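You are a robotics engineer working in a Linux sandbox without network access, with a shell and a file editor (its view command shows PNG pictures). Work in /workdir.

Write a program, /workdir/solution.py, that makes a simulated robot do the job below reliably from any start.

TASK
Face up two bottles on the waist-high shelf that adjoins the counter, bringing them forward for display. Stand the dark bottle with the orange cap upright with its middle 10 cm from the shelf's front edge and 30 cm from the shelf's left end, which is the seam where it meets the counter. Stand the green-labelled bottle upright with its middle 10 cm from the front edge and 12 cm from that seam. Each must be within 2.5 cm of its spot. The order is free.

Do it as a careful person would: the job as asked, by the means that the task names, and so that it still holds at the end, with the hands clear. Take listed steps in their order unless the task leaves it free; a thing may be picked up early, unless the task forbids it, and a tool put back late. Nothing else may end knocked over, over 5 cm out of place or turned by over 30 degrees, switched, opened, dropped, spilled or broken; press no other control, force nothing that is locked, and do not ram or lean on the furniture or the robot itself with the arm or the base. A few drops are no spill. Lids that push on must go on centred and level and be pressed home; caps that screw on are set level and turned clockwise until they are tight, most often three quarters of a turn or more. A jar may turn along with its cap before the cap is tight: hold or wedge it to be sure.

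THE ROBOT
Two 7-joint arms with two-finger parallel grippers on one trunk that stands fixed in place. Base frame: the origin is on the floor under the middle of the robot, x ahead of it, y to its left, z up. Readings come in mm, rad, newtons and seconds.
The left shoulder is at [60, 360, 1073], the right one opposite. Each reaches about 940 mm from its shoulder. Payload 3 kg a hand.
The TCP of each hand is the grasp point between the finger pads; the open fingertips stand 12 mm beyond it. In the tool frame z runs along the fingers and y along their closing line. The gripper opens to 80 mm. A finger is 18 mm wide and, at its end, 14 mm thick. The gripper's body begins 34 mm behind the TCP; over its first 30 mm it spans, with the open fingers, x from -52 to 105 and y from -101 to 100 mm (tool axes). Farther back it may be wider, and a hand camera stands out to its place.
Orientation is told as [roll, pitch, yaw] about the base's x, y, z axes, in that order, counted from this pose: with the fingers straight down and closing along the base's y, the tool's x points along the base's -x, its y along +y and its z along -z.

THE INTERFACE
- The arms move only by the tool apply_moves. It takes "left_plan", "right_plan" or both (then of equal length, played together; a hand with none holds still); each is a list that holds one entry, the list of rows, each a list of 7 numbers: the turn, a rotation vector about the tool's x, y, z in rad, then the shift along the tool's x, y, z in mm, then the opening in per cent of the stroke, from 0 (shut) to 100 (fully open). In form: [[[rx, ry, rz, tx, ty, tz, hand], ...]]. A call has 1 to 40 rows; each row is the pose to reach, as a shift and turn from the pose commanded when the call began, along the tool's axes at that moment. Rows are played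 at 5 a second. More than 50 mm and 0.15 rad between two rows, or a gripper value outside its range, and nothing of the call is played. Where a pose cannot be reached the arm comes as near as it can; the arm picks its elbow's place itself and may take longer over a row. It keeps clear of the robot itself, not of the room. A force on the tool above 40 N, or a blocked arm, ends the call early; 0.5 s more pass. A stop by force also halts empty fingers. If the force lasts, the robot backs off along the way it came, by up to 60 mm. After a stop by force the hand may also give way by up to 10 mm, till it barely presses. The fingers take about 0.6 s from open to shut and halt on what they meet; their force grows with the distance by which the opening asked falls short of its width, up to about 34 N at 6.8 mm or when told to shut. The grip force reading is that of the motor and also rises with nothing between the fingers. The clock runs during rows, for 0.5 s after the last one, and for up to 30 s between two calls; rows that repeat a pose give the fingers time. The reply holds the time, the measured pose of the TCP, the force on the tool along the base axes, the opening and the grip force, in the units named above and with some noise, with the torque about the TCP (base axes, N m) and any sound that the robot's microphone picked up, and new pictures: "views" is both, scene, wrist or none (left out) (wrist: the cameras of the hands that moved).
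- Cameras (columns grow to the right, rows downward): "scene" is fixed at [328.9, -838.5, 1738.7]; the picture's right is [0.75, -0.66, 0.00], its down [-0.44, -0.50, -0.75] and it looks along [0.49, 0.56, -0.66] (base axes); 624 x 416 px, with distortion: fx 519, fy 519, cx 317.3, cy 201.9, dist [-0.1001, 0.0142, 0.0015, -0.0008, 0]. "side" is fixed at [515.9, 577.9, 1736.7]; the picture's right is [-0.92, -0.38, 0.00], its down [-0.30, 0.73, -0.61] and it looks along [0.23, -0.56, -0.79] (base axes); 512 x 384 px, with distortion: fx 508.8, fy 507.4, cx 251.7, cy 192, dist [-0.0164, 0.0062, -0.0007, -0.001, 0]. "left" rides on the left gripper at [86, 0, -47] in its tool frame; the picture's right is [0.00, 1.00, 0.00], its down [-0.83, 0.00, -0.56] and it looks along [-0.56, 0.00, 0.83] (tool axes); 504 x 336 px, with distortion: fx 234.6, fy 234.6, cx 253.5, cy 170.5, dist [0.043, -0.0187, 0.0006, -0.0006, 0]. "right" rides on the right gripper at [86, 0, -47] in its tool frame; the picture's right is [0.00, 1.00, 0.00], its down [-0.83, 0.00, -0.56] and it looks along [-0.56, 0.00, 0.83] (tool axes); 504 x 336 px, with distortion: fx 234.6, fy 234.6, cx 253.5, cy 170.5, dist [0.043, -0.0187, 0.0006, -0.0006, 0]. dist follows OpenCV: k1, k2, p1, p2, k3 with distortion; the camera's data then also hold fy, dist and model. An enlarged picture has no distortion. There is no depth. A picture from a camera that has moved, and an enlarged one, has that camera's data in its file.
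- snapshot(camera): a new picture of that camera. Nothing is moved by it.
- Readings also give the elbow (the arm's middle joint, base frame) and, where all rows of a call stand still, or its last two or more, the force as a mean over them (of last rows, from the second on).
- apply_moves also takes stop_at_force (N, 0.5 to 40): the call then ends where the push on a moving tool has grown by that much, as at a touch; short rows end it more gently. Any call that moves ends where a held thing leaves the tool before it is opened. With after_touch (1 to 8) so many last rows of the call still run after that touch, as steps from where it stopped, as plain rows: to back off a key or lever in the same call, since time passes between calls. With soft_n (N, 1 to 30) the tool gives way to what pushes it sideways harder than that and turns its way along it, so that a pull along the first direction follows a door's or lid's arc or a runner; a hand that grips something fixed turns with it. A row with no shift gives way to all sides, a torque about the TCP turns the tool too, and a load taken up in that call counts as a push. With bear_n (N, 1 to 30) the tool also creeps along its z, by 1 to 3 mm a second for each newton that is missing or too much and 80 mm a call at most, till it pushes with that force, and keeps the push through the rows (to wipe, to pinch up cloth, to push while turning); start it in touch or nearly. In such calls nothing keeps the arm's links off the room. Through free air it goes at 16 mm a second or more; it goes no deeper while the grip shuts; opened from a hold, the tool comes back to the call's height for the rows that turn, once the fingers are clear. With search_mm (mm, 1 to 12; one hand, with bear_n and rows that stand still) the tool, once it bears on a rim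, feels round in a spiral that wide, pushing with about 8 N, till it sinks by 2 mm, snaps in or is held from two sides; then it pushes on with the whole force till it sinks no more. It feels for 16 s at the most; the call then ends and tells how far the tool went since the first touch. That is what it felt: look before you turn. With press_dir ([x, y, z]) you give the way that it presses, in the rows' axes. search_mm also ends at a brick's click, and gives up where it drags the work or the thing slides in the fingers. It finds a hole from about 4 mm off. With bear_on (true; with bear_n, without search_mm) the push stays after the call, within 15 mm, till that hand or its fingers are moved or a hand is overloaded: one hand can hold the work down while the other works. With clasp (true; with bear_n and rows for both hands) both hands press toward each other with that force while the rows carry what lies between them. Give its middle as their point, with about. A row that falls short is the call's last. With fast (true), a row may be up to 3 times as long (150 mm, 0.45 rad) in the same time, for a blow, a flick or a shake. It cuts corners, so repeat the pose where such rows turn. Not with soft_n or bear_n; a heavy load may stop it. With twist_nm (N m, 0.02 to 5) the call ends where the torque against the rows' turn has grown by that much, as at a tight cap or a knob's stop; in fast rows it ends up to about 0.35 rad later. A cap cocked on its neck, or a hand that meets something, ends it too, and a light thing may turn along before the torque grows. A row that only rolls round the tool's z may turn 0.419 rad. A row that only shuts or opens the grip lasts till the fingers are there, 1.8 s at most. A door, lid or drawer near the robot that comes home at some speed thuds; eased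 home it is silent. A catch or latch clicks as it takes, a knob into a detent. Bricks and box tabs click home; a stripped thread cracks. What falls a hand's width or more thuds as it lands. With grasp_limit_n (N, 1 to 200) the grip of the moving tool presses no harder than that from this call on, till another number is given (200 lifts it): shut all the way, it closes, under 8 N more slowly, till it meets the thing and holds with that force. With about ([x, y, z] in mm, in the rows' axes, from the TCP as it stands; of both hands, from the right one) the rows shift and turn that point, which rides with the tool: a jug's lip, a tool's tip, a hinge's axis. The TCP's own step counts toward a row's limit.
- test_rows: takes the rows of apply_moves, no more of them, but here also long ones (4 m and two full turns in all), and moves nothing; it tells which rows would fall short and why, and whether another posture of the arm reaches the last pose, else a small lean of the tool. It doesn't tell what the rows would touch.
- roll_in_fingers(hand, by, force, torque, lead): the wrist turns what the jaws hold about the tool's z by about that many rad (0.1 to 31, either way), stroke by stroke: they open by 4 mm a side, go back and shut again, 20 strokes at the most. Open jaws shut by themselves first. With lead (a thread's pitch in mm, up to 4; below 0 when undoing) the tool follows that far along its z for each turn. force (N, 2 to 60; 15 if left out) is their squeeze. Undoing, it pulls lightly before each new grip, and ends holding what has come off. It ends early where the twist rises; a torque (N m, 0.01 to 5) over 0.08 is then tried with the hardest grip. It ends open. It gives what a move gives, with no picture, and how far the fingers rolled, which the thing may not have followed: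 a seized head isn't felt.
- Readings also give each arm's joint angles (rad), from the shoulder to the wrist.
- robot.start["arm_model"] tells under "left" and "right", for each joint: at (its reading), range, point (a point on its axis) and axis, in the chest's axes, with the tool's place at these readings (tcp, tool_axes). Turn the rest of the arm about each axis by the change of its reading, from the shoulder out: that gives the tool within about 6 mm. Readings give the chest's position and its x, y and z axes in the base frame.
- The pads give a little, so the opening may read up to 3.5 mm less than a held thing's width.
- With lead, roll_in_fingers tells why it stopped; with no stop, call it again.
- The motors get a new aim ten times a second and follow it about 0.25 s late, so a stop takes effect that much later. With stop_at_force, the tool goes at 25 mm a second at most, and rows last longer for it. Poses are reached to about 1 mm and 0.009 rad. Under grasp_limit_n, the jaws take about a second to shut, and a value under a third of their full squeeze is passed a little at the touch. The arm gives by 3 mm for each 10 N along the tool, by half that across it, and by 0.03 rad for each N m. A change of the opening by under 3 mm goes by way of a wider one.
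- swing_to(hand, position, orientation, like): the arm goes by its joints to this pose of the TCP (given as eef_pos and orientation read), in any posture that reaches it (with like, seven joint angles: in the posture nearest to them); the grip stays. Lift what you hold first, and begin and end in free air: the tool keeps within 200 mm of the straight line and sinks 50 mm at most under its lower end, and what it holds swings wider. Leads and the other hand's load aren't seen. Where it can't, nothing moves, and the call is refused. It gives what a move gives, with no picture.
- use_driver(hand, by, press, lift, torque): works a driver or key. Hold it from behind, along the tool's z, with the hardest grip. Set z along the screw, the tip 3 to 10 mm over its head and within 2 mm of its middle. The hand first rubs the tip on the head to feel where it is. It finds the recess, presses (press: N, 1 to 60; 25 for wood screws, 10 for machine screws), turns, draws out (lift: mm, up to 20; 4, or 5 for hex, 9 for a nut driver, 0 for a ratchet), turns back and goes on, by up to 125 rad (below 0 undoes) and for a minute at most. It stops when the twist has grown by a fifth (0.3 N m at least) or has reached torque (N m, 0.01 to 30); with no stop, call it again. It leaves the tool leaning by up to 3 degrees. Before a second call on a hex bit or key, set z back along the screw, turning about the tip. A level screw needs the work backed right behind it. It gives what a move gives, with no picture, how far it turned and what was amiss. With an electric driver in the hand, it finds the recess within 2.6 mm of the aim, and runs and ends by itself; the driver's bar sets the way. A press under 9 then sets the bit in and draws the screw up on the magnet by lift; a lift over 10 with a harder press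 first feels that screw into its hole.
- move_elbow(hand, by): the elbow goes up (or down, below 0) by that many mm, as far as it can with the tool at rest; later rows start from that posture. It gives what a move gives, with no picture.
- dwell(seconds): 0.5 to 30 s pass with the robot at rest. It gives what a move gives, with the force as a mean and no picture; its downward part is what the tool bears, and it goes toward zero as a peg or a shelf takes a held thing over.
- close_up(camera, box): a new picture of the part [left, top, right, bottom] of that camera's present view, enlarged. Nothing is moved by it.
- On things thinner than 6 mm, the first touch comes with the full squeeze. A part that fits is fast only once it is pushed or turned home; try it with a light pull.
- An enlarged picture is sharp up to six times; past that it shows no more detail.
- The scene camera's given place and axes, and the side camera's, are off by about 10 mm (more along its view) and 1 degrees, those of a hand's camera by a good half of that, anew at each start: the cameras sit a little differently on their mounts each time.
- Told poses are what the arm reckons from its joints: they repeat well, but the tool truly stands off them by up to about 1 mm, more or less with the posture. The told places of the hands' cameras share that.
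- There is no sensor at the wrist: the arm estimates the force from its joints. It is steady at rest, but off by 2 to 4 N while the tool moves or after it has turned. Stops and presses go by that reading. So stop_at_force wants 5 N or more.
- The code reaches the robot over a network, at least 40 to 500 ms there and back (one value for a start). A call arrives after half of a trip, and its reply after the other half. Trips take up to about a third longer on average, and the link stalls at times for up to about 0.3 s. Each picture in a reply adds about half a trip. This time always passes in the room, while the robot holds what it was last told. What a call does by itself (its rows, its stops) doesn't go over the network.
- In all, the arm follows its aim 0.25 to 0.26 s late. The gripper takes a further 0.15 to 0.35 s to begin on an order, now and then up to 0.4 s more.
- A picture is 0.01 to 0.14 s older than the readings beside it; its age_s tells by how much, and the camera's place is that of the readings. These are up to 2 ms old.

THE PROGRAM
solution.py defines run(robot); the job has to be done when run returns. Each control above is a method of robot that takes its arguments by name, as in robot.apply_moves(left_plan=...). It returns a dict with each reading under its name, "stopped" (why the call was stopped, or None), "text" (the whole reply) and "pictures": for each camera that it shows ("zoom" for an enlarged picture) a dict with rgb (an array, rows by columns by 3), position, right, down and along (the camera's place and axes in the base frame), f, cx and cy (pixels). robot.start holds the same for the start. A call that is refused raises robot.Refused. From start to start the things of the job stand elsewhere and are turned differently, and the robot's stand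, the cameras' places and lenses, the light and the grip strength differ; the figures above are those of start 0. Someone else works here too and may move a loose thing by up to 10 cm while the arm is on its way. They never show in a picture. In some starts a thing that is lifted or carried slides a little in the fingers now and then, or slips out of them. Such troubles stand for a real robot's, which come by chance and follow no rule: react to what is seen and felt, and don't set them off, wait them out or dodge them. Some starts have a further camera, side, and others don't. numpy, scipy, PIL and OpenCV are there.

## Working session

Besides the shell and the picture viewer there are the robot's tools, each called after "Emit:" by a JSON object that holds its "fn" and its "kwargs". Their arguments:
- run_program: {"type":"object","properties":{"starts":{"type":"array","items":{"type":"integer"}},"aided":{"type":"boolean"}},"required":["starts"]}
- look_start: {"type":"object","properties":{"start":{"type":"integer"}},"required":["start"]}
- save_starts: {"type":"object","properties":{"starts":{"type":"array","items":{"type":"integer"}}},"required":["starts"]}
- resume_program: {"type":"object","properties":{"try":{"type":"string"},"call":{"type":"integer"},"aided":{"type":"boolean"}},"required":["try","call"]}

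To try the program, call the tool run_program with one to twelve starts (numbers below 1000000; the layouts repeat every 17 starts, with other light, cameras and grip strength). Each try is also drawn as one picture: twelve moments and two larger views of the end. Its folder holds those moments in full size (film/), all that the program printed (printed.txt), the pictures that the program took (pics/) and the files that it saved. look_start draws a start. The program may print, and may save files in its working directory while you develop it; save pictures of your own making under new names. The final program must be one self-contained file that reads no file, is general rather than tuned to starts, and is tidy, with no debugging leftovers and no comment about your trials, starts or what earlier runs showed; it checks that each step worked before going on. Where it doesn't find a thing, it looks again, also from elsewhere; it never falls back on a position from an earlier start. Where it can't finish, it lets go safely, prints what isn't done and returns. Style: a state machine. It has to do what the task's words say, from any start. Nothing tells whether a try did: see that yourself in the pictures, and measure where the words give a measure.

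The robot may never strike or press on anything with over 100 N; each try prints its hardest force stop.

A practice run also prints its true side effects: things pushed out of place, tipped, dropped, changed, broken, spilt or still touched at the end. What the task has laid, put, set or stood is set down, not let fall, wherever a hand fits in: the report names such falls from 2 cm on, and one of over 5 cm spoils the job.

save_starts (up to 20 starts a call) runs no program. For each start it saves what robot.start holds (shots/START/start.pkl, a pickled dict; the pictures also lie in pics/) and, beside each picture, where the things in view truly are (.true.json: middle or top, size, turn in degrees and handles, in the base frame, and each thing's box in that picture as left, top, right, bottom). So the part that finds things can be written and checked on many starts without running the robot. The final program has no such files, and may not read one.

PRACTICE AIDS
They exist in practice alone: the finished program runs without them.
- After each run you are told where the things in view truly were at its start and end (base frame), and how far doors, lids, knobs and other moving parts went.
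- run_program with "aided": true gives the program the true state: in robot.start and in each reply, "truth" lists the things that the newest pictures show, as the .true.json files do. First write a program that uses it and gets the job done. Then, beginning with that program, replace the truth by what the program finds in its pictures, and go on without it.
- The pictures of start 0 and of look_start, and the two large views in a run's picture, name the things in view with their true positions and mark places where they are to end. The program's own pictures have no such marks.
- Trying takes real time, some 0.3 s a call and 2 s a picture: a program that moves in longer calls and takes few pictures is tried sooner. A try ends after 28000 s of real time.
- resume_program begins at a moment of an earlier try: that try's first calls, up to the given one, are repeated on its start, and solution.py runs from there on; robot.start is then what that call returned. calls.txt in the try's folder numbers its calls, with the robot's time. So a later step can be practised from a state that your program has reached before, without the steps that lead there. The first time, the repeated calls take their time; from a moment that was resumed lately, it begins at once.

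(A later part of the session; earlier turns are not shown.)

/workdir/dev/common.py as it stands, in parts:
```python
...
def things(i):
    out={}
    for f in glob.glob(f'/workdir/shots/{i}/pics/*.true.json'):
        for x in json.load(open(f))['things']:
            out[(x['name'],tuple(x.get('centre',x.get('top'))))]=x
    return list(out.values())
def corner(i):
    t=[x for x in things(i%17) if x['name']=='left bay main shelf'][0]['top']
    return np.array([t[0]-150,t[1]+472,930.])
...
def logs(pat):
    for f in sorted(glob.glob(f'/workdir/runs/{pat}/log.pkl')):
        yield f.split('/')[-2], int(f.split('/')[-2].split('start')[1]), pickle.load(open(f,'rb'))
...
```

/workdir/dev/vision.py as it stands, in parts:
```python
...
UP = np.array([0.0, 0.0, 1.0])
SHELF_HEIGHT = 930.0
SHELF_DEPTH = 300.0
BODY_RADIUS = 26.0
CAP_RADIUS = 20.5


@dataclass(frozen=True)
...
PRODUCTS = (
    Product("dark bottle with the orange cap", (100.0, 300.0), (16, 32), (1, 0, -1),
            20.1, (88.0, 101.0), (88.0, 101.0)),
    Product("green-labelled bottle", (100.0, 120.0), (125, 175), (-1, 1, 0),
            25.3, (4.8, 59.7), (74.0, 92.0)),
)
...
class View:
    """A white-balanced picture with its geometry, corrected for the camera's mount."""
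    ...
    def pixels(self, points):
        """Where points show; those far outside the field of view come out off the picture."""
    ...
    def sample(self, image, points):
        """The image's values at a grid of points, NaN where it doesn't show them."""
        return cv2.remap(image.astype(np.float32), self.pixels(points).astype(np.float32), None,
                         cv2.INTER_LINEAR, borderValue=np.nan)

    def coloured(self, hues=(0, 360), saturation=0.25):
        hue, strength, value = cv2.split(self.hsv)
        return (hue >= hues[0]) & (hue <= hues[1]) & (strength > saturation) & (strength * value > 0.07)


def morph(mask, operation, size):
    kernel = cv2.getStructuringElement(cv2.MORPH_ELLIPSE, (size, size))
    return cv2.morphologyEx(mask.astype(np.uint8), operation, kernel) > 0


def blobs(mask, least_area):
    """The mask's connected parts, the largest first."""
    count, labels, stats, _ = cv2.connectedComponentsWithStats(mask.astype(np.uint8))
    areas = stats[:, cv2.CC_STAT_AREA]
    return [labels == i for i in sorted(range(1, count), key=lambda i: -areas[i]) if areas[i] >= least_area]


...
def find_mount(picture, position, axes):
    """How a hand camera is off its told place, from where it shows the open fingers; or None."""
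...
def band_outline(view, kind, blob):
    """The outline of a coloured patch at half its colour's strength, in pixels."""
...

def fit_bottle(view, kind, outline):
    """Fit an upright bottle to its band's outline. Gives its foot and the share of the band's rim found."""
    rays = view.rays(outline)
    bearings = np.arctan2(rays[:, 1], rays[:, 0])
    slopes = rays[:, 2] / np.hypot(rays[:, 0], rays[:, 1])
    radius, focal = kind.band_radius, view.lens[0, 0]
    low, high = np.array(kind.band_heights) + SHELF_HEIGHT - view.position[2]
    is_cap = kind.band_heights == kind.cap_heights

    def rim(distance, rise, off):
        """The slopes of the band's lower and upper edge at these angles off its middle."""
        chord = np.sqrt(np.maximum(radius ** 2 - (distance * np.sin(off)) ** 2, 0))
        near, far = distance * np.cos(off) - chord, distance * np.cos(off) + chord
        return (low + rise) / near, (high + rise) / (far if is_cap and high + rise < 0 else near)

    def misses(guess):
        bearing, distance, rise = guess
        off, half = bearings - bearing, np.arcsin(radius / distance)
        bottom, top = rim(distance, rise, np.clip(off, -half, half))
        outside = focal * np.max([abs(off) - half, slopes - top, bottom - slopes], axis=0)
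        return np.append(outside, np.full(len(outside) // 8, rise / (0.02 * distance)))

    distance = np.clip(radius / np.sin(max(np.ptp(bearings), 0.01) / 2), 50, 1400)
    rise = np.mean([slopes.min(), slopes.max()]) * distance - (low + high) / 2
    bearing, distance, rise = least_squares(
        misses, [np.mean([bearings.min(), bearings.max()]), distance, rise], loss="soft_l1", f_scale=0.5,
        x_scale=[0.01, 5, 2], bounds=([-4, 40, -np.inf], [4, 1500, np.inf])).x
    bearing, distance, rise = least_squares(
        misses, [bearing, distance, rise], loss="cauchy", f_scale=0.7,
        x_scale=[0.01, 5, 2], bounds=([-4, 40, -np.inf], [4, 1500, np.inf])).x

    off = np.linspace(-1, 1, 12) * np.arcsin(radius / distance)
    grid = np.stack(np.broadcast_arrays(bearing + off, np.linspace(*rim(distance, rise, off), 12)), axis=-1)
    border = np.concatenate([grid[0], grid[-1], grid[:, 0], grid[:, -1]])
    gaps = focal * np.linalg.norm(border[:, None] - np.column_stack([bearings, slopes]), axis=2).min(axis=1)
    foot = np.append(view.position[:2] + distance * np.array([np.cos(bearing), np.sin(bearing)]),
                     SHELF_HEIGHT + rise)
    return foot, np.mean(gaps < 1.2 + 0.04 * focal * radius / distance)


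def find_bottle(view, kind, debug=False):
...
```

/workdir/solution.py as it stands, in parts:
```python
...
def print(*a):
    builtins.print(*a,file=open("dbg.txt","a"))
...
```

View /workdir/pics/t.png

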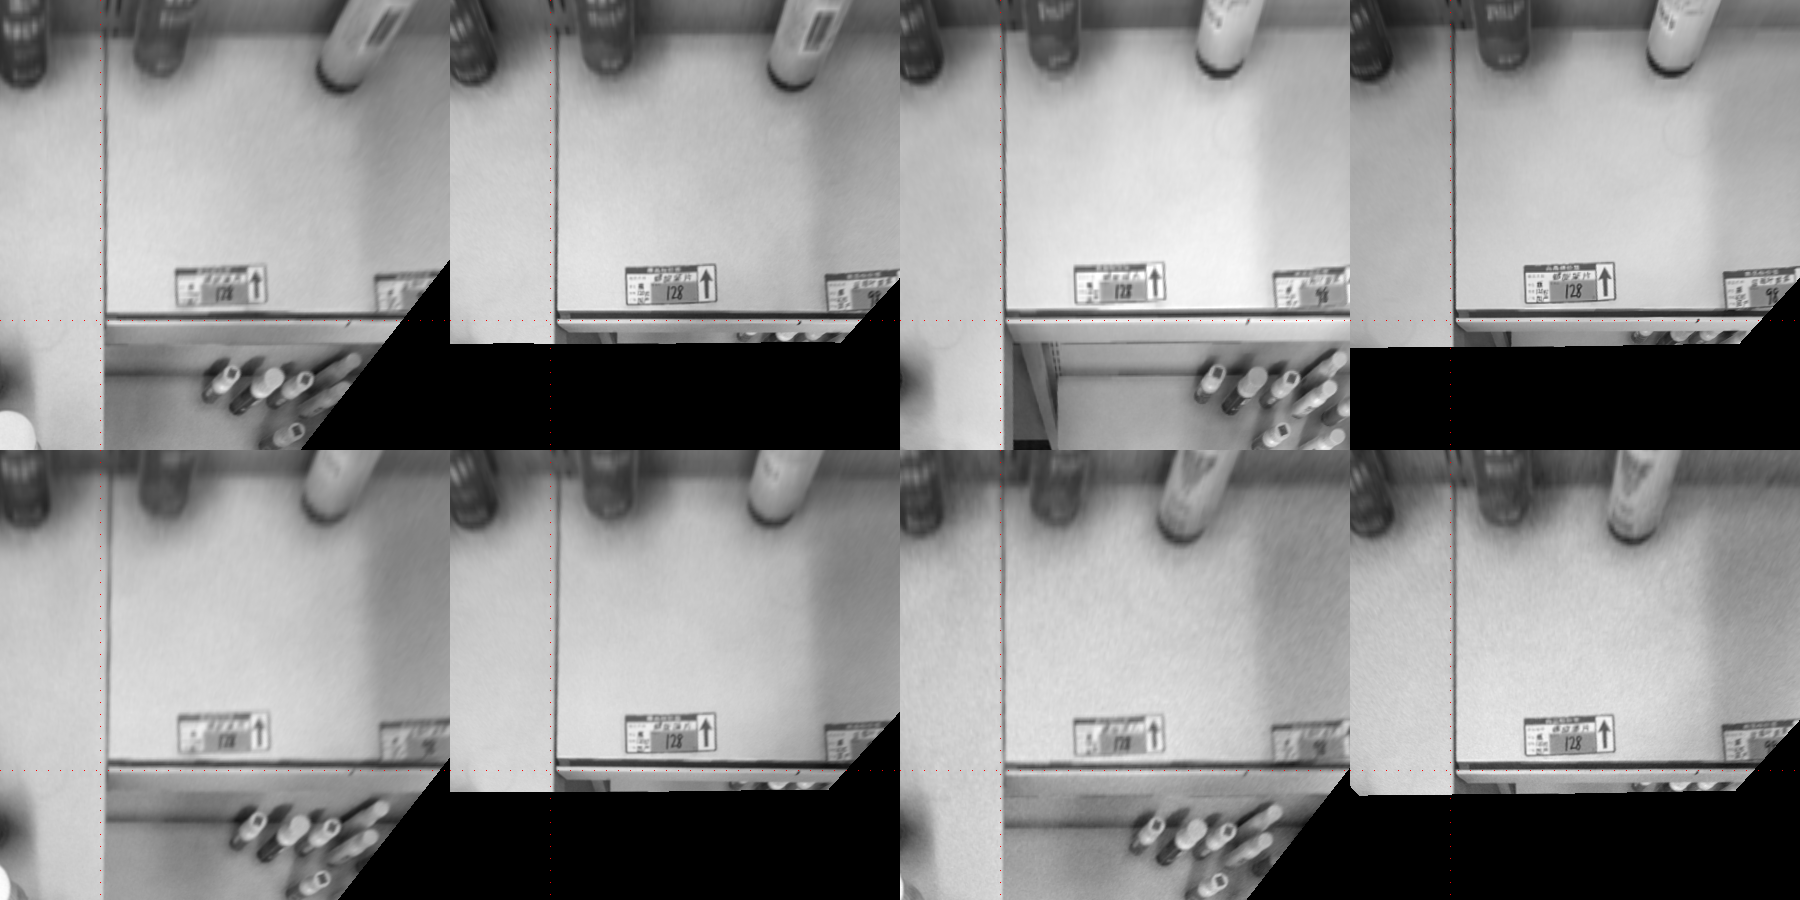

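```bash
cd /workdir/dev; python3 - <<'E'
s=open('vision.py').read()
a=s.index("def fit_bottle"); s=s[:a]
s=s.replace("SHELF_DEPTH = 300.0\n","SHELF_DEPTH = 300.0\nHEADROOM = 410.0        # from the shelf up to the lip of the next one\nSTRIP_INSET = 5.0       # a dark strip runs this far behind the front edge\n")
s+='''def fit_bottle(view, kind, outline):
    """Fit a standing bottle to its band's outline. Gives its foot and the share of the band's rim found."""
    rays = view.rays(outline)
    bearings = np.arctan2(rays[:, 1], rays[:, 0])
    slopes = rays[:, 2] / np.hypot(rays[:, 0], rays[:, 1])
    radius, focal = kind.band_radius, view.lens[0, 0]
    low, high = np.array(kind.band_heights) + SHELF_HEIGHT - view.position[2]
    is_cap = kind.band_heights == kind.cap_heights

    def rim(distance, rise, off):
        """The slopes of the band's lower and upper edge at these angles off its middle."""
        chord = np.sqrt(np.maximum(radius ** 2 - (distance * np.sin(off)) ** 2, 0))
        near, far = distance * np.cos(off) - chord, distance * np.cos(off) + chord
        return (low + rise) / near, (high + rise) / (far if is_cap and high + rise < 0 else near)

    def misses(guess):
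        bearing, distance, rise, blur = guess
        off, half = bearings - bearing, np.arcsin(radius / distance)
        bottom, top = rim(distance, rise, np.clip(off, -half, half))
        outside = focal * np.max([abs(off) - half, slopes - top, bottom - slopes], axis=0) - blur
        return np.append(outside, np.repeat([rise / (1 + 0.012 * distance), blur], len(outside) // 6))

    distance = np.clip(radius / np.sin(max(np.ptp(bearings), 0.01) / 2), 50, 1400)
    rise = (slopes.min() + slopes.max()) / 2 * distance - (low + high) / 2
    guess = [(bearings.min() + bearings.max()) / 2, distance, rise, 0]
    for loss in ("soft_l1", "cauchy"):
        guess = least_squares(misses, guess, loss=loss, f_scale=0.7, x_scale=[0.01, 5, 2, 0.5], max_nfev=40,
                              bounds=([-4, 40, -np.inf, -2], [4, 1500, np.inf, 2])).x
    bearing, distance, rise, _ = guess

    off = np.linspace(-1, 1, 12) * np.arcsin(radius / distance)
    grid = np.stack(np.broadcast_arrays(bearing + off, np.linspace(*rim(distance, rise, off), 12)), axis=-1)
    border = np.concatenate([grid[0, 1:-1], grid[-1, 1:-1], grid[1:-1, 0], grid[1:-1, -1]])
    gaps = focal * np.linalg.norm(border[:, None] - np.column_stack([bearings, slopes]), axis=2).min(axis=1)
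    foot = np.append((view.position + distance * heading(bearing))[:2], SHELF_HEIGHT + rise)
    return foot, np.mean(gaps < 1.2 + 0.04 * focal * radius / distance)


def find_bottle(view, kind):
    """The foot of that bottle, if the view shows it standing on the shelf; else None."""
    mask = morph(morph(view.coloured(kind.hues), cv2.MORPH_OPEN, 3), cv2.MORPH_CLOSE, 7)
    for blob in blobs(mask, 50)[:6]:
        foot, share = fit_bottle(view, kind, band_outline(view, kind, blob))
        if share > 0.8 and abs(foot[2] - SHELF_HEIGHT) < 10:
            return np.append(foot[:2], SHELF_HEIGHT)
    return None


def heading(yaw):
    return np.array([np.cos(yaw), np.sin(yaw), 0.0])


@dataclass
class Shelf:
    """The corner where the seam meets the front edge, and the way into the shelf."""
    corner: np.ndarray
    yaw: float

    def point(self, depth, along, height=0.0):
        """The place so far behind the front edge, right of the seam and above the board."""
        return (self.corner + np.multiply.outer(depth, heading(self.yaw))
                + np.multiply.outer(along, heading(self.yaw - np.pi / 2)) + np.multiply.outer(height, UP))

    def grid(self, depths, alongs):
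        return self.point(*np.meshgrid(depths, alongs, indexing="ij"))

    def depth(self, points):
        return (points - self.corner) @ heading(self.yaw)

    def along(self, points):
        return (points - self.corner) @ heading(self.yaw - np.pi / 2)


def dark_line(plan, axis, reach):
    """By what share each cell of a plan is darker than both cells that far from it along the axis."""
    flanks = np.minimum(np.roll(plan, reach, axis), np.roll(plan, -reach, axis))
    return np.nan_to_num(1 - plan / np.maximum(flanks, 0.3)) * (flanks > 0.3)


def share_ahead(mask, axis, first, last):
    """The share of set cells among those from first to last cells further along the axis."""
    total = np.cumsum(mask, axis)
    index = np.arange(mask.shape[axis])
    return (total.take(index + last, axis, mode="clip") - total.take(index + first, axis, mode="clip")) / (last - first)


def find_shelf(view):
    """Find, in a plan of the board's plane, where the front strip ends at the seam; or None."""
    best, shelf = 0.55, None
    for yaw in np.radians(np.arange(-12, 13, 2)):
        frame = Shelf(np.append(view.position[:2], SHELF_HEIGHT), yaw)
        ground = frame.grid(np.arange(0, 700, 2), np.arange(-450, 450, 2))
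        plan = view.sample(cv2.GaussianBlur(view.grey, (0, 0), 0.6), ground)
        strip = morph(dark_line(plan, 0, 4) > 0.15, cv2.MORPH_DILATE, 3)
        seam = morph(dark_line(plan, 1, 3) > 0.08, cv2.MORPH_DILATE, 3)
        front = share_ahead(strip, 1, 5, 100)
        rival = share_ahead(front > 0.8, 0, 8, 80) > 0
        score = front * (1 - share_ahead(strip, 1, -25, -5)) * share_ahead(seam, 0, 8, 100) * ~rival
        score = cv2.blur(score, (3, 3))
        if score.max() > best:
            best, shelf = score.max(), Shelf(ground[np.unravel_index(score.argmax(), score.shape)], yaw)
    return shelf and refine_shelf(view, shelf)


def refine_shelf(view, shelf):
    """Set the corner and the direction by the darkest course of the strip and of the seam."""
    across, course = np.arange(-12, 12.1, 0.5), np.arange(20, 220, 2.0)

    def darkest(plan):
        return across[cv2.GaussianBlur(np.nan_to_num(plan, nan=1), (0, 0), 3).argmin(axis=0)]

    strip = darkest(view.sample(view.grey, shelf.grid(across, course)))
    seam = darkest(view.sample(view.grey, shelf.grid(course, across)).T)
    depth, along, turn = least_squares(
        lambda fit: np.concatenate([fit[0] + fit[2] * course - strip, fit[1] - fit[2] * course - seam]),
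        [np.median(strip), np.median(seam), 0], loss="cauchy", x_scale=[1, 1, 0.01]).x
    return Shelf(shelf.point(depth - STRIP_INSET, along), shelf.yaw + turn)


def bottle_points(kind, foot):
    """Points on a standing bottle's surface."""
    ring = np.array([heading(angle) for angle in np.linspace(0, 2 * np.pi, 16, endpoint=False)])
    neck, top = kind.cap_heights
    levels = [(BODY_RADIUS, 0), (BODY_RADIUS, 35), (BODY_RADIUS, neck - 12), (CAP_RADIUS, top)]
    return np.concatenate([foot + radius * ring + height * UP for radius, height in levels])


def find_goods(view, shelf, bottles):
    """Points round the other goods on the shelf and on the counter beside it, known by their labels."""
    labels = (view.coloured() & (view.hsv[..., 2] < 1.1)).astype(np.uint8)
    for kind, foot in bottles.items():
        hull = cv2.convexHull(view.pixels(bottle_points(kind, foot)).astype(np.int32))
        cv2.fillConvexPoly(labels, hull, 0)
    labels = morph(morph(labels, cv2.MORPH_OPEN, 5), cv2.MORPH_CLOSE, 9)
    ground = shelf.grid(np.arange(60, SHELF_DEPTH, 4), np.arange(-250, 700, 4))
    hits = [view.sample(labels, ground + height * UP) > 0.5 for height in range(8, 100, 4)]
    label_top = 6 + 4 * np.cumprod(hits, axis=0).sum(axis=0)
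    points = [np.empty((0, 3))]
    for blob in blobs(label_top > 30, 20):
        contours, _ = cv2.findContours(blob.astype(np.uint8), cv2.RETR_EXTERNAL, cv2.CHAIN_APPROX_NONE)
        columns, rows = contours[0][::3, 0].T
        top = label_top[blob].max() + ABOVE_LABEL
        points += [ground[rows, columns] + height * UP for height in (top / 2, top)]
    return np.concatenate(points)


# ---------------------------------------------------------------- planning
# A pose is [x, y, z, yaw, dip]: the fingers point along yaw, dip below the level, and close levelly.
# The hand's camera then hangs under the hand and looks at what stands below the fingertips.

FINGERS_DOWN = np.diag([-1.0, 1.0, -1.0])
WRIST_BEHIND, WRIST_ASIDE = 207.0, 88.0     # from the TCP to the wrist joint
ARM_LENGTH = 718.0                          # from the shoulder to the wrist joint, stretched

# Boxes round the hand, as the least and greatest x, y and z in the tool frame.
HAND_BOXES = np.array([
    [[-10, -56, -12], [10, 56, 12]],        # fingertips
    [[-11, -66, -34], [11, 66, -12]],       # fingers
    [[-21, -102, -60], [21, 102, -34]],     # palm
    [[-31, -104, -126], [31, 104, -60]],    # body
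    [[-52, -15, -100], [-20, 15, -58]],     # box on its back
    [[30, -15, -100], [80, 15, -60]],       # camera's stalk
    [[76, -15, -72], [106, 15, -40]],       # camera
    [[-45, -70, -150], [70, 70, -105]],     # flange
    [[-45, -60, -295], [45, 60, -150]],     # last joint
    [[30, -120, -255], [140, 120, -165]],   # wrist
], float)
HAND_CORNERS = np.array([corner for box in HAND_BOXES for corner in product(*box.T)])

LOOKOUTS = ((125.0, 40.0), (60.0, 36.0), (28.0, 20.0))  # stops to look: before the grip, above it
LIFT = 15.0
AMPLE_ROOM = 14.0


def make_pose(position, yaw, dip):
    return np.array([*position, yaw, dip], float)


def shifted(pose, back=0.0, up=0.0):
    return make_pose(pose[:3] - back * heading(pose[3]) + up * UP, *pose[3:])


def tool_axes(pose):
    """The tool's axes as columns, for one pose or many."""
    angles = np.stack([pose[..., 4] - np.pi / 2, pose[..., 3]], axis=-1)
    return Rotation.from_euler("yz", angles).as_matrix() @ FINGERS_DOWN


def along_path(poses, step=15.0):
    legs = [np.linspace(a, b, int(np.linalg.norm((b - a)[:3]) / step) + 2) for a, b in zip(poses, poses[1:])]
    return np.concatenate(legs)


def spare_reach(shoulder, pose):
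    """By how much the arm could stretch further at this pose."""
    fingers = tool_axes(pose)[:, 2]
    to_shoulder = shoulder - (pose[:3] - WRIST_BEHIND * fingers)
    aside = np.linalg.norm(np.cross(to_shoulder, fingers))
    return ARM_LENGTH - np.hypot(to_shoulder @ fingers, aside - WRIST_ASIDE)


@dataclass
class Plan:
    """How one hand takes one bottle by its cap and carries it to its spot."""
    kind: Product
    hand: str
    grip: np.ndarray    # the pose in which the fingers close
    steepness: float    # of the way in and out
    carry: list         # poses from above the grip to above the spot
    room: float         # the least gap to anything else on the way
    cost: float

    def lookout(self, index, at=None):
        back, up = LOOKOUTS[index]
        return shifted(self.grip if at is None else at, back, up * self.steepness)


class Planner:
    """Picks the hand's direction and way for one bottle so that it is in reach and nothing is brushed."""

    def __init__(self, shelf, kind, bottles, goods):
        self.shelf, self.kind, self.foot = shelf, kind, bottles[kind]
        self.things = np.concatenate(
            [goods] + [bottle_points(other, foot) for other, foot in bottles.items() if other != kind])
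        lip = shelf.point(0.0, np.arange(0, 700, 40), HEADROOM)
        self.obstacles = np.concatenate([self.things, lip])

    def hand_room(self, poses):
        poses = along_path(poses)
        axes = tool_axes(poses)
        local = ((self.obstacles - poses[:, None, :3]) @ axes)[:, :, None]
        beyond = np.maximum(HAND_BOXES[:, 0] - local, local - HAND_BOXES[:, 1])
        gaps = np.linalg.norm(np.maximum(beyond, 0), axis=-1) + np.minimum(beyond.max(axis=-1), 0)
        corners = poses[:, None, :3] + HAND_CORNERS @ axes.transpose(0, 2, 1)
        return min(gaps.min(), SHELF_DEPTH - self.shelf.depth(corners).max(), corners[..., 2].min() - SHELF_HEIGHT)

    def bottle_room(self, poses):
        """The gap that the carried bottle keeps once it has left its place."""
        feet = along_path(poses, 10.0)[:, :2] - poses[0][:2] + self.foot[:2]
        gaps = np.linalg.norm(feet[:, None] - self.things[:, :2], axis=2).min(axis=1, initial=1e3) - BODY_RADIUS
        return gaps.min() if gaps.min() < gaps[0] else np.inf

    def carries(self, grip):
        """Ways to the spot: straight, forward first, or sideways first."""
        start = shifted(grip, up=LIFT)
        way = make_pose(self.shelf.point(*self.kind.spot) - self.foot, 0, 0)
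        inward = make_pose(heading(self.shelf.yaw), 0, 0)
        forward = (way @ inward) * inward
        return ([start, start + way], [start, start + forward, start + way],
                [start, start + way - 0.8 * forward, start + way])

    def roomiest(self, options, room_of):
        """The first option with ample room, else the one with the most; and that room."""
        best = (None, -np.inf)
        for option in options:
            best = max(best, (option, min(room_of(option), AMPLE_ROOM)), key=lambda pair: pair[1])
            if best[1] >= AMPLE_ROOM:
                break
        return best

    def grips(self, arms, near):
        """Grips with what they cost in reach and posture, the cheapest first."""
        cap = self.foot + (np.mean(self.kind.cap_heights) + 1) * UP
        grips = []
        for arm, turn, dip, short in product(arms, range(-40, 41, 5), range(26, 51, 4), (2.0, 6.0)):
            grip = shifted(make_pose(cap, self.shelf.yaw + np.radians(turn), np.radians(dip)), short)
            spare = spare_reach(arm.shoulder, grip)
            if spare > -10:
                bearing = np.arctan2(*(cap - arm.shoulder)[1::-1])
                cost = (20 * abs(grip[3] - 0.6 * bearing) + 0.2 * abs(dip - 46) + 2 * short
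                        + 0.8 * max(12 - spare, 0) + 6 * max(2 - spare, 0))
                if near is not None:
                    cost += 15 * abs(grip - near)[3:].sum()
                grips.append((cost, arm.hand, grip))
        return sorted(grips, key=lambda entry: entry[0])

    def plan(self, arms, near=None):
        """The best plan, or None where the bottle is out of reach. near: a grip to keep to, if it will do."""
        best = None
        for cost, hand, grip in self.grips(arms, near):
            if best and cost >= best.cost:
                break
            carry, carry_room = self.roomiest(
                self.carries(grip),
                lambda way: min(self.hand_room(way + [shifted(way[-1], up=-LIFT)]), self.bottle_room(way)))
            steepness, entry_room = self.roomiest((1.0, 2.0), lambda steep: min(
                self.hand_room([*(shifted(end, back, up * steep) for back, up in LOOKOUTS), end])
                for end in (grip, shifted(carry[-1], up=-LIFT))))
            room = min(carry_room, entry_room)
            cost += 1.5 * (AMPLE_ROOM - room) + 6 * max(4 - room, 0)
            if not best or cost < best.cost:
                best = Plan(self.kind, hand, grip, steepness, carry, room, cost)
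        return best


# ---------------------------------------------------------------- moving

OPEN, SHUT = 100, 0


class Arm:
    """One arm. It keeps the pose last commanded, from which the robot counts its rows."""

    def __init__(self, robot, hand):
        self.robot, self.hand = robot, hand
        self.reply = robot.start
        joint = robot.start["arm_model"][hand]["point"][1]
        self.shoulder = np.array(robot.start["chest position"]) + joint @ np.array(robot.start["chest axes"])
        self.commanded = self.measured()
        self.opening = OPEN
        self.mounts = []

    def reading(self, name):
        return np.array(self.reply[f"{self.hand}_{name}"])

    def measured(self):
        return self.reading("eef_pos"), Rotation.from_euler("xyz", self.reading("orientation")).as_matrix() @ FINGERS_DOWN

    def pose(self):
        position, axes = self.commanded
        yaw = np.arctan2(-axes[0, 1], axes[1, 1])
        return make_pose(position, yaw, np.arctan2(-axes[2, 2], axes[:, 2] @ heading(yaw)))

    def play(self, rows, **options):
        self.reply = self.robot.apply_moves(**{f"{self.hand}_plan": [rows]}, **options)

    def move(self, pose, speed=150.0, **options):
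        """Go straight to the pose, easing in and out. Tells whether the hand got there."""
        position, axes = self.commanded
        turn = Rotation.from_matrix(axes.T @ tool_axes(pose)).as_rotvec()
        shift = axes.T @ (pose[:3] - position)
        count = min(int(max(np.linalg.norm(shift) * 5 / speed, np.linalg.norm(turn) / 0.09)) + 2, 40)
        shares = (1 - np.cos(np.linspace(0, np.pi, count + 1)[1:])) / 2
        self.play([[*(share * np.append(turn, shift)).tolist(), self.opening] for share in shares], **options)
        position, axes = self.measured()
        there = (np.linalg.norm(position - pose[:3]) < 4
                 and Rotation.from_matrix(axes.T @ tool_axes(pose)).magnitude() < 0.04)
        whole = there and not self.reply["stopped"] and "out of reach" not in self.reply["text"]
        self.commanded = (pose[:3], tool_axes(pose)) if whole else (position, axes)
        return there and not self.reply["stopped"]

    def set_fingers(self, opening):
        self.opening = opening
        self.play([[0, 0, 0, 0, 0, 0, opening]] * 2)
        if self.reply["stopped"]:
            self.commanded = self.measured()

    def holds_cap(self):
        return abs(self.reading("grip_width") - 2 * CAP_RADIUS) < 4.5

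    def look(self, calibrate=False):
        """A view from the hand. With calibrate, the open fingers in it also correct the camera's mount."""
        picture = self.robot.snapshot(camera=self.hand)["pictures"][self.hand]
        mount = find_mount(picture, *self.measured()) if calibrate else None
        if mount is not None:
            self.mounts.append(mount)
        return View(picture, np.median(self.mounts, axis=0) if self.mounts else np.zeros(4))


# ---------------------------------------------------------------- the job

PARKING = {"left": make_pose([440, 380, 1190], 0, np.radians(80)),
           "right": make_pose([440, -420, 1190], 0, np.radians(80))}
SEARCH_PLACES = ((540, 140, 1150), (540, 20, 1150), (540, 280, 1150), (480, 80, 1180), (570, 200, 1120),
                 (520, -100, 1150), (520, 400, 1170))
# Places from which the shelf is surveyed: behind its front edge, right of the seam, above the board.
SURVEY_PLACES = {"left": ((-50, 150, 200), (-50, 40, 215), (-70, 250, 215), (-110, 120, 240)),
                 "right": ((-50, 300, 200), (-50, 400, 215), (-70, 220, 215), (-110, 330, 240))}
SURVEY_DIP = np.radians(62)
NEAR_ENOUGH = 13.0
MOST_TRIES = 8


class State(Enum):
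    PARK = auto()
    FIND_SHELF = auto()
    SURVEY = auto()
    CHOOSE = auto()
    APPROACH = auto()
    GRIP = auto()
    CARRY = auto()
    SET_DOWN = auto()
    RELEASE = auto()
    WITHDRAW = auto()
    FINISH = auto()
    END = auto()


class Job:
    """The state machine: each state is a method that does its step, checks it and names the next state."""

    def __init__(self, robot):
        self.robot = robot
        self.arms = {hand: Arm(robot, hand) for hand in PARKING}
        self.arm = self.arms["left"]
        self.shelf = None
        self.bottles = {}
        self.goods = np.empty((0, 3))
        self.plan = None
        self.tries = dict.fromkeys(PRODUCTS, 0)

    def run(self):
        state = State.PARK
        while state is not State.END:
            state = getattr(self, state.name.lower())()

    def use(self, hand):
        """Work with this hand from now on, with the other out of its way."""
        if hand != self.arm.hand:
            self.arm.move(PARKING[self.arm.hand])
            self.arm = self.arms[hand]

    def survey_pose(self, place):
        return make_pose(self.shelf.point(*place), self.shelf.yaw, SURVEY_DIP)

    def survey_views(self, hands):
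        """Views of the shelf from one place after the other, each by a calibrated camera."""
        for hand in hands:
            self.use(hand)
            for place in SURVEY_PLACES[hand]:
                self.arm.move(self.survey_pose(place))
                view = self.arm.look(calibrate=True)
                if self.arm.mounts:
                    yield view

    def unplaced(self):
        return [kind for kind in PRODUCTS if kind not in self.bottles
                or np.linalg.norm(self.bottles[kind] - self.shelf.point(*kind.spot)) > NEAR_ENOUGH]

    def park(self):
        """Draw the left hand back from the furniture and put the right one aside."""
        pose = self.arm.pose()
        self.arm.move(shifted(pose, back=max(pose[0] - SEARCH_PLACES[0][0], 0)))
        self.arms["right"].move(PARKING["right"])
        return State.FIND_SHELF

    def find_shelf(self):
        """Find the seam and the front edge from afar, then measure them from close by."""
        for place in SEARCH_PLACES:
            self.arm.move(make_pose(place, 0, SURVEY_DIP))
            self.shelf = find_shelf(self.arm.look(calibrate=True))
            for view in self.survey_views(["left"] if self.shelf else []):
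                shelf = find_shelf(view)
                if shelf and np.linalg.norm(shelf.corner - self.shelf.corner) < 35:
                    self.shelf = shelf
                    return State.SURVEY
        self.shelf = None
        return State.FINISH

    def survey(self):
        """See where the two bottles and their neighbours stand now."""
        self.bottles, views = {}, []
        for view in self.survey_views(["left", "right"]):
            views.append(view)
            for kind in PRODUCTS:
                if kind not in self.bottles and (foot := find_bottle(view, kind)) is not None:
                    self.bottles[kind] = foot
            if len(self.bottles) == len(PRODUCTS):
                break
        if views:
            self.goods = find_goods(views[0], self.shelf, self.bottles)
        return State.CHOOSE

    def choose(self):
        """Take the first bottle that is off its spot and has room, else the one with the most room."""
        plans = [Planner(self.shelf, kind, self.bottles, self.goods).plan(self.arms.values())
                 for kind in self.unplaced() if kind in self.bottles and self.tries[kind] < MOST_TRIES]
        plans = [plan for plan in plans if plan and plan.room > -8]
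        if not plans:
            return State.FINISH
        self.plan = max(plans, key=lambda plan: min(plan.room, 0))
        self.tries[self.plan.kind] += 1
        return State.APPROACH

    def approach(self):
        """Close in on the cap by stages, looking anew at each; begin afresh if a bottle has moved."""
        kind = self.plan.kind
        if self.plan.hand != self.arm.hand and not next(self.survey_views([self.plan.hand]), None):
            return State.SURVEY
        for index, speed in enumerate((120, 70, 50)):
            if not self.arm.move(self.plan.lookout(index), speed):
                return State.WITHDRAW
            view = self.arm.look()
            seen = {other: foot for other in self.bottles if (foot := find_bottle(view, other)) is not None}
            if kind not in seen or any(np.linalg.norm(foot - self.bottles[other]) > 20 for other, foot in seen.items()):
                return State.WITHDRAW
            self.bottles.update(seen)
            plan = Planner(self.shelf, kind, self.bottles, self.goods).plan([self.arm], self.plan.grip)
            if not plan or plan.room < -8:
                return State.WITHDRAW
            self.plan = plan
        return State.GRIP if self.arm.move(self.plan.grip, 25, stop_at_force=10) else State.WITHDRAW

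    def grip(self):
        """Close the fingers and check by their width that they have the cap."""
        self.arm.set_fingers(SHUT)
        return State.CARRY if self.arm.holds_cap() else State.RELEASE

    def carry(self):
        """Lift the bottle clear of the board and take it to its spot, checking that it stays in the hand."""
        for pose in self.plan.carry:
            arrived = self.arm.move(pose, 50)
            if not self.arm.holds_cap():
                return State.RELEASE
            if not arrived:
                break
        return State.SET_DOWN

    def set_down(self):
        """Lower the bottle until the board takes it."""
        pose = self.arm.pose()
        self.arm.move(shifted(pose, up=self.plan.grip[2] - 1 - pose[2]), 8, stop_at_force=6)
        return State.RELEASE

    def release(self):
        self.arm.set_fingers(OPEN)
        return State.WITHDRAW

    def withdraw(self):
        """Take the empty hand up and out of the shelf."""
        pose = self.arm.pose()
        clear = self.plan.lookout(1)[2]
        if pose[2] < clear - 5:
            self.arm.move(shifted(pose, back=LOOKOUTS[2][0], up=clear - pose[2]), 60)
        pose = self.arm.pose()
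        self.arm.move(self.survey_pose((-50, max(self.shelf.along(pose[:3]), 40), 200)))
        return State.SURVEY

    def finish(self):
        """Clear the hands and say what is left undone."""
        self.arm.move(PARKING[self.arm.hand])
        for kind in self.unplaced():
            print(f"Not done: the {kind.name} was not seen standing on its spot.")
        return State.END


def run(robot):
    Job(robot).run()
'''
s=s.replace("CAP_RADIUS = 20.5\n","CAP_RADIUS = 20.5\nABOVE_LABEL = 36.0      # a bottle's shoulder and cap\n")
open('main.py','w').write(s)
E
cat > hook.py <<'E'


# ---- development hook
import pickle as _pk, builtins as _b, time as _t
_LOG=[]
def _dbg(*a): _b.print(*a,file=open('dbg.txt','a'))
np.set_printoptions(precision=1,suppress=True,linewidth=200)
class _R:
    def __init__(s,r): s._r=r; s.start=r.start; s.Refused=r.Refused; s.state=''; _LOG.append(('start',r.start))
    def __getattr__(s,n):
        f=getattr(s._r,n)
        def g(**k):
            if n=='apply_moves' and s.state in('grip','carry','set_down') and _PICS: k['views']='wrist'
            r=_tamper(s,f,n,k); _LOG.append((s.state+':'+n,r))
            if n=='apply_moves':
                h='left' if 'left_plan' in k else 'right'
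                ex=[l for l in r['text'].split('\n') if not l.startswith(('left_','right_','time_s','chest','pictures')) and 'allow a turn' not in l]
                _dbg('   ',r['time_s'],h[0],r[h+'_eef_pos'],'F',r[h+'_wrist_force'],'w',r[h+'_grip_width'],'elb',r[h+'_elbow'][2],*(['!!',ex] if ex else []))
            return r
        return g
_PICS=True
def _tamper(s,f,n,k): return f(**k)
def _wrap(name):
    f=getattr(Job,name)
    def g(self):
        self.robot.state=name; t=_t.process_time(); r=f(self); p=self.plan
        x=''
        if name=='find_shelf': x=self.shelf and (self.shelf.corner,round(float(np.degrees(self.shelf.yaw)),2))
        if name in('survey','approach'): x={k.name[:4]:v for k,v in self.bottles.items()},len(self.goods)
        if name in('choose','approach') and p: x=(x,p.kind.name[:4],p.hand,p.grip*[1,1,1,57.3,57.3],p.steepness,len(p.carry),'room %.1f spare %.1f'%(p.room,spare_reach(self.arms[p.hand].shoulder,p.grip)))
        _dbg(name.upper(),'->',r.name,x,'cpu %.1f'%(_t.process_time()-t)); return r
    setattr(Job,name,g)
for _s in State:
    if hasattr(Job,_s.name.lower()): _wrap(_s.name.lower())
_run=run
def run(robot):
    try: _run(_R(robot))
    finally: _pk.dump(_LOG,open('log.pkl','wb'))
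E
cat > build.sh <<'E'
#!/bin/bash
cd /workdir; cat dev/main.py dev/hook.py "$@" > solution.py; python3 -c "import ast;ast.parse(open('solution.py').read())"
E
chmod +x build.sh; ./build.sh
cat > ev2.py <<'E'
from common import *
import main as V, time,sys
from ev1 import pose
res={};sh={}
for d,i,L in logs('00[45]*'):
    M={};c=corner(i)
    for h in('left','right'):
        g=[m for m in(V.find_mount(r['pictures'][h],*pose(r,h)) for t,r in L if h in r['pictures'] and r[h+'_grip_width']>79) if m is not None]
        M[h]=np.median(g,0) if g else np.zeros(4)
    for t,r in L:
        if t not in('edge','survey','survey0','look120','look55','look3','home'): continue
        for h,p in r['pictures'].items():
            v=V.View(p,M[h])
            if t in('edge','survey','survey0','home') and h=='left':
                s=V.find_shelf(v); sh.setdefault(t,[]).append(np.r_[s.corner-c,s.yaw*57.3,s.point(100,300)-c-[100,-300,0]] if s else np.full(7,np.nan))
            B={}
            for k,nm in zip(V.PRODUCTS,('lutein bottle','spirulina bottle')):
                T=[x for x in r['truth'] if x['name']==nm]
                if not T: continue
                T=np.array(T[0]['centre'][:2]+[930])
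                if t[:3] in('loo',) and abs(T[1]-r[h+'_eef_pos'][1])>40: nm+=' other'
                f=V.find_bottle(v,k); B[k]=f
                res.setdefault((t,nm),[]).append(f-T if f is not None else np.full(3,np.nan))
            if t=='edge':
                g=V.find_goods(v,s,B); q=g-c; 
                print(d,[(int(z),q[q[:,2]==z][:,:2].min(0).round().tolist(),q[q[:,2]==z][:,:2].max(0).round().tolist()) for z in np.unique(q[:,2]) if z>65])
for k,v in list(res.items())+list(sh.items()): v=np.array(v); print(k,len(v),'miss',np.isnan(v[:,0]).sum(),'mean',np.nanmean(v,0),'sd',np.nanstd(v,0),'max',np.nanmax(abs(v),0))
E
time python3 ev2.py 2>&1 | grep -v -i warn | cut -c1-220
```

```text
  for k,v in list(res.items())+list(sh.items()): v=np.array(v); print(k,len(v),'miss',np.isnan(v[:,0]).sum(),'mean',np.nanmean(v,0),'sd',np.nanstd(v,0),'max',np.nanmax(abs(v),0))
  var = nanvar(a, axis=axis, dtype=dtype, out=out, ddof=ddof,
  for k,v in list(res.items())+list(sh.items()): v=np.array(v); print(k,len(v),'miss',np.isnan(v[:,0]).sum(),'mean',np.nanmean(v,0),'sd',np.nanstd(v,0),'max',np.nanmax(abs(v),0))
005_start10 [(90, [243.0, -554.0], [295.0, -454.0]), (114, [223.0, 54.0], [296.0, 174.0])]
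005_start2 [(90, [242.0, -561.0], [294.0, -460.0]), (114, [225.0, 52.0], [297.0, 167.0])]
005_start3 [(90, [246.0, -565.0], [299.0, -457.0]), (114, [229.0, 55.0], [297.0, 179.0])]
005_start4 [(90, [240.0, -554.0], [296.0, -458.0]), (114, [224.0, 54.0], [296.0, 170.0])]
005_start6 [(90, [240.0, -542.0], [292.0, -466.0]), (114, [232.0, 50.0], [301.0, 170.0])]
005_start7 [(90, [249.0, -553.0], [301.0, -461.0]), (114, [234.0, 59.0], [298.0, 175.0])]
005_start8 [(90, [242.0, -561.0], [299.0, -453.0]), (114, [221.0, 55.0], [294.0, 175.0])]
005_start9 [(86, [236.0, -554.0], [296.0, -454.0]), (114, [223.0, 54.0], [295.0, 174.0])]
('survey', 'lutein bottle') 12 miss 1 mean [-1.4  1.6  0. ] sd [11.6  2.4  0. ] max [29.1  5.9  0. ]
('survey', 'spirulina bottle') 12 miss 0 mean [-0.5  0.9  0. ] sd [7.3 2.5 0. ] max [18.9  6.4  0. ]
('look120', 'lutein bottle') 12 miss 0 mean [-0.9  0.7  0. ] sd [1.7 0.4 0. ] max [4.1 1.3 0. ]
('look120', 'spirulina bottle other') 12 miss 1 mean [0.5 1.7 0. ] sd [1.1 1.2 0. ] max [2.1 3.7 0. ]
('look55', 'lutein bottle') 12 miss 0 mean [-1.4  0.1  0. ] sd [1.1 0.7 0. ] max [3.3 1.3 0. ]
('look55', 'spirulina bottle other') 12 miss 11 mean [0.7 0.4 0. ] sd [0. 0. 0.] max [0.7 0.4 0. ]
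('look3', 'lutein bottle') 12 miss 4 mean [0.7 0.3 0. ] sd [1.3 0.4 0. ] max [3.5 1.1 0. ]
('look3', 'spirulina bottle other') 12 miss 12 mean [nan nan nan] sd [nan nan nan] max [nan nan nan]
('home', 'lutein bottle') 24 miss 5 mean [-1.7  1.2  0. ] sd [4.6 2.5 0. ] max [10.   7.4  0. ]
('home', 'spirulina bottle') 24 miss 1 mean [-0.9  1.9  0. ] sd [4.9 2.2 0. ] max [14.7  7.6  0. ]
('look120', 'lutein bottle other') 12 miss 12 mean [nan nan nan] sd [nan nan nan] max [nan nan nan]
('look120', 'spirulina bottle') 12 miss 0 mean [ 0.6 -0.1  0. ] sd [2.8 0.8 0. ] max [8.1 2.2 0. ]
('look55', 'lutein bottle other') 12 miss 12 mean [nan nan nan] sd [nan nan nan] max [nan nan nan]
('look55', 'spirulina bottle') 12 miss 0 mean [-0.3  0.1  0. ] sd [1.3 0.3 0. ] max [2.3 0.7 0. ]
('look3', 'lutein bottle other') 12 miss 12 mean [nan nan nan] sd [nan nan nan] max [nan nan nan]
('look3', 'spirulina bottle') 12 miss 1 mean [-0.8 -0.   0. ] sd [0.9 0.4 0. ] max [2.3 0.8 0. ]
('survey0', 'lutein bottle') 8 miss 4 mean [-3.4  1.6  0. ] sd [7.2 1.4 0. ] max [10.1  3.1  0. ]
('survey0', 'spirulina bottle') 8 miss 0 mean [-1.7  0.4  0. ] sd [4.5 2.5 0. ] max [6.9 5.7 0. ]
('edge', 'lutein bottle') 8 miss 0 mean [-3.1  0.9  0. ] sd [3.9 2.6 0. ] max [7.  5.2 0. ]
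('edge', 'spirulina bottle') 8 miss 0 mean [-1.1  0.1  0. ] sd [3.5 1.8 0. ] max [5.3 3.6 0. ]
survey 12 miss 0 mean [ 0.1 -4.   0.   0.1  0.7 -3.8  0. ] sd [2.6 1.5 0.  0.3 3.4 1.9 0. ] max [6.5 6.  0.  0.6 9.8 6.7 0. ]
home 19 miss 0 mean [-0.2 -3.5  0.   0.2  0.6 -3.2  0. ] sd [2.5 1.4 0.  0.2 3.3 1.8 0. ] max [5.1 6.6 0.  0.6 7.7 7.4 0. ]
survey0 8 miss 0 mean [-0.4 -4.3  0.   0.1  0.1 -4.1  0. ] sd [2.  1.2 0.  0.2 1.9 1.6 0. ] max [3.5 7.1 0.  0.4 4.3 7.7 0. ]
edge 8 miss 0 mean [ 0.4 -4.3  0.  -0.   0.3 -4.3  0. ] sd [1.5 0.5 0.  0.3 1.7 0.8 0. ] max [2.6 5.1 0.  0.8 3.8 5.7 0. ]
real	0m29.819s
user	0m27.381s
sys	0m3.841s
```

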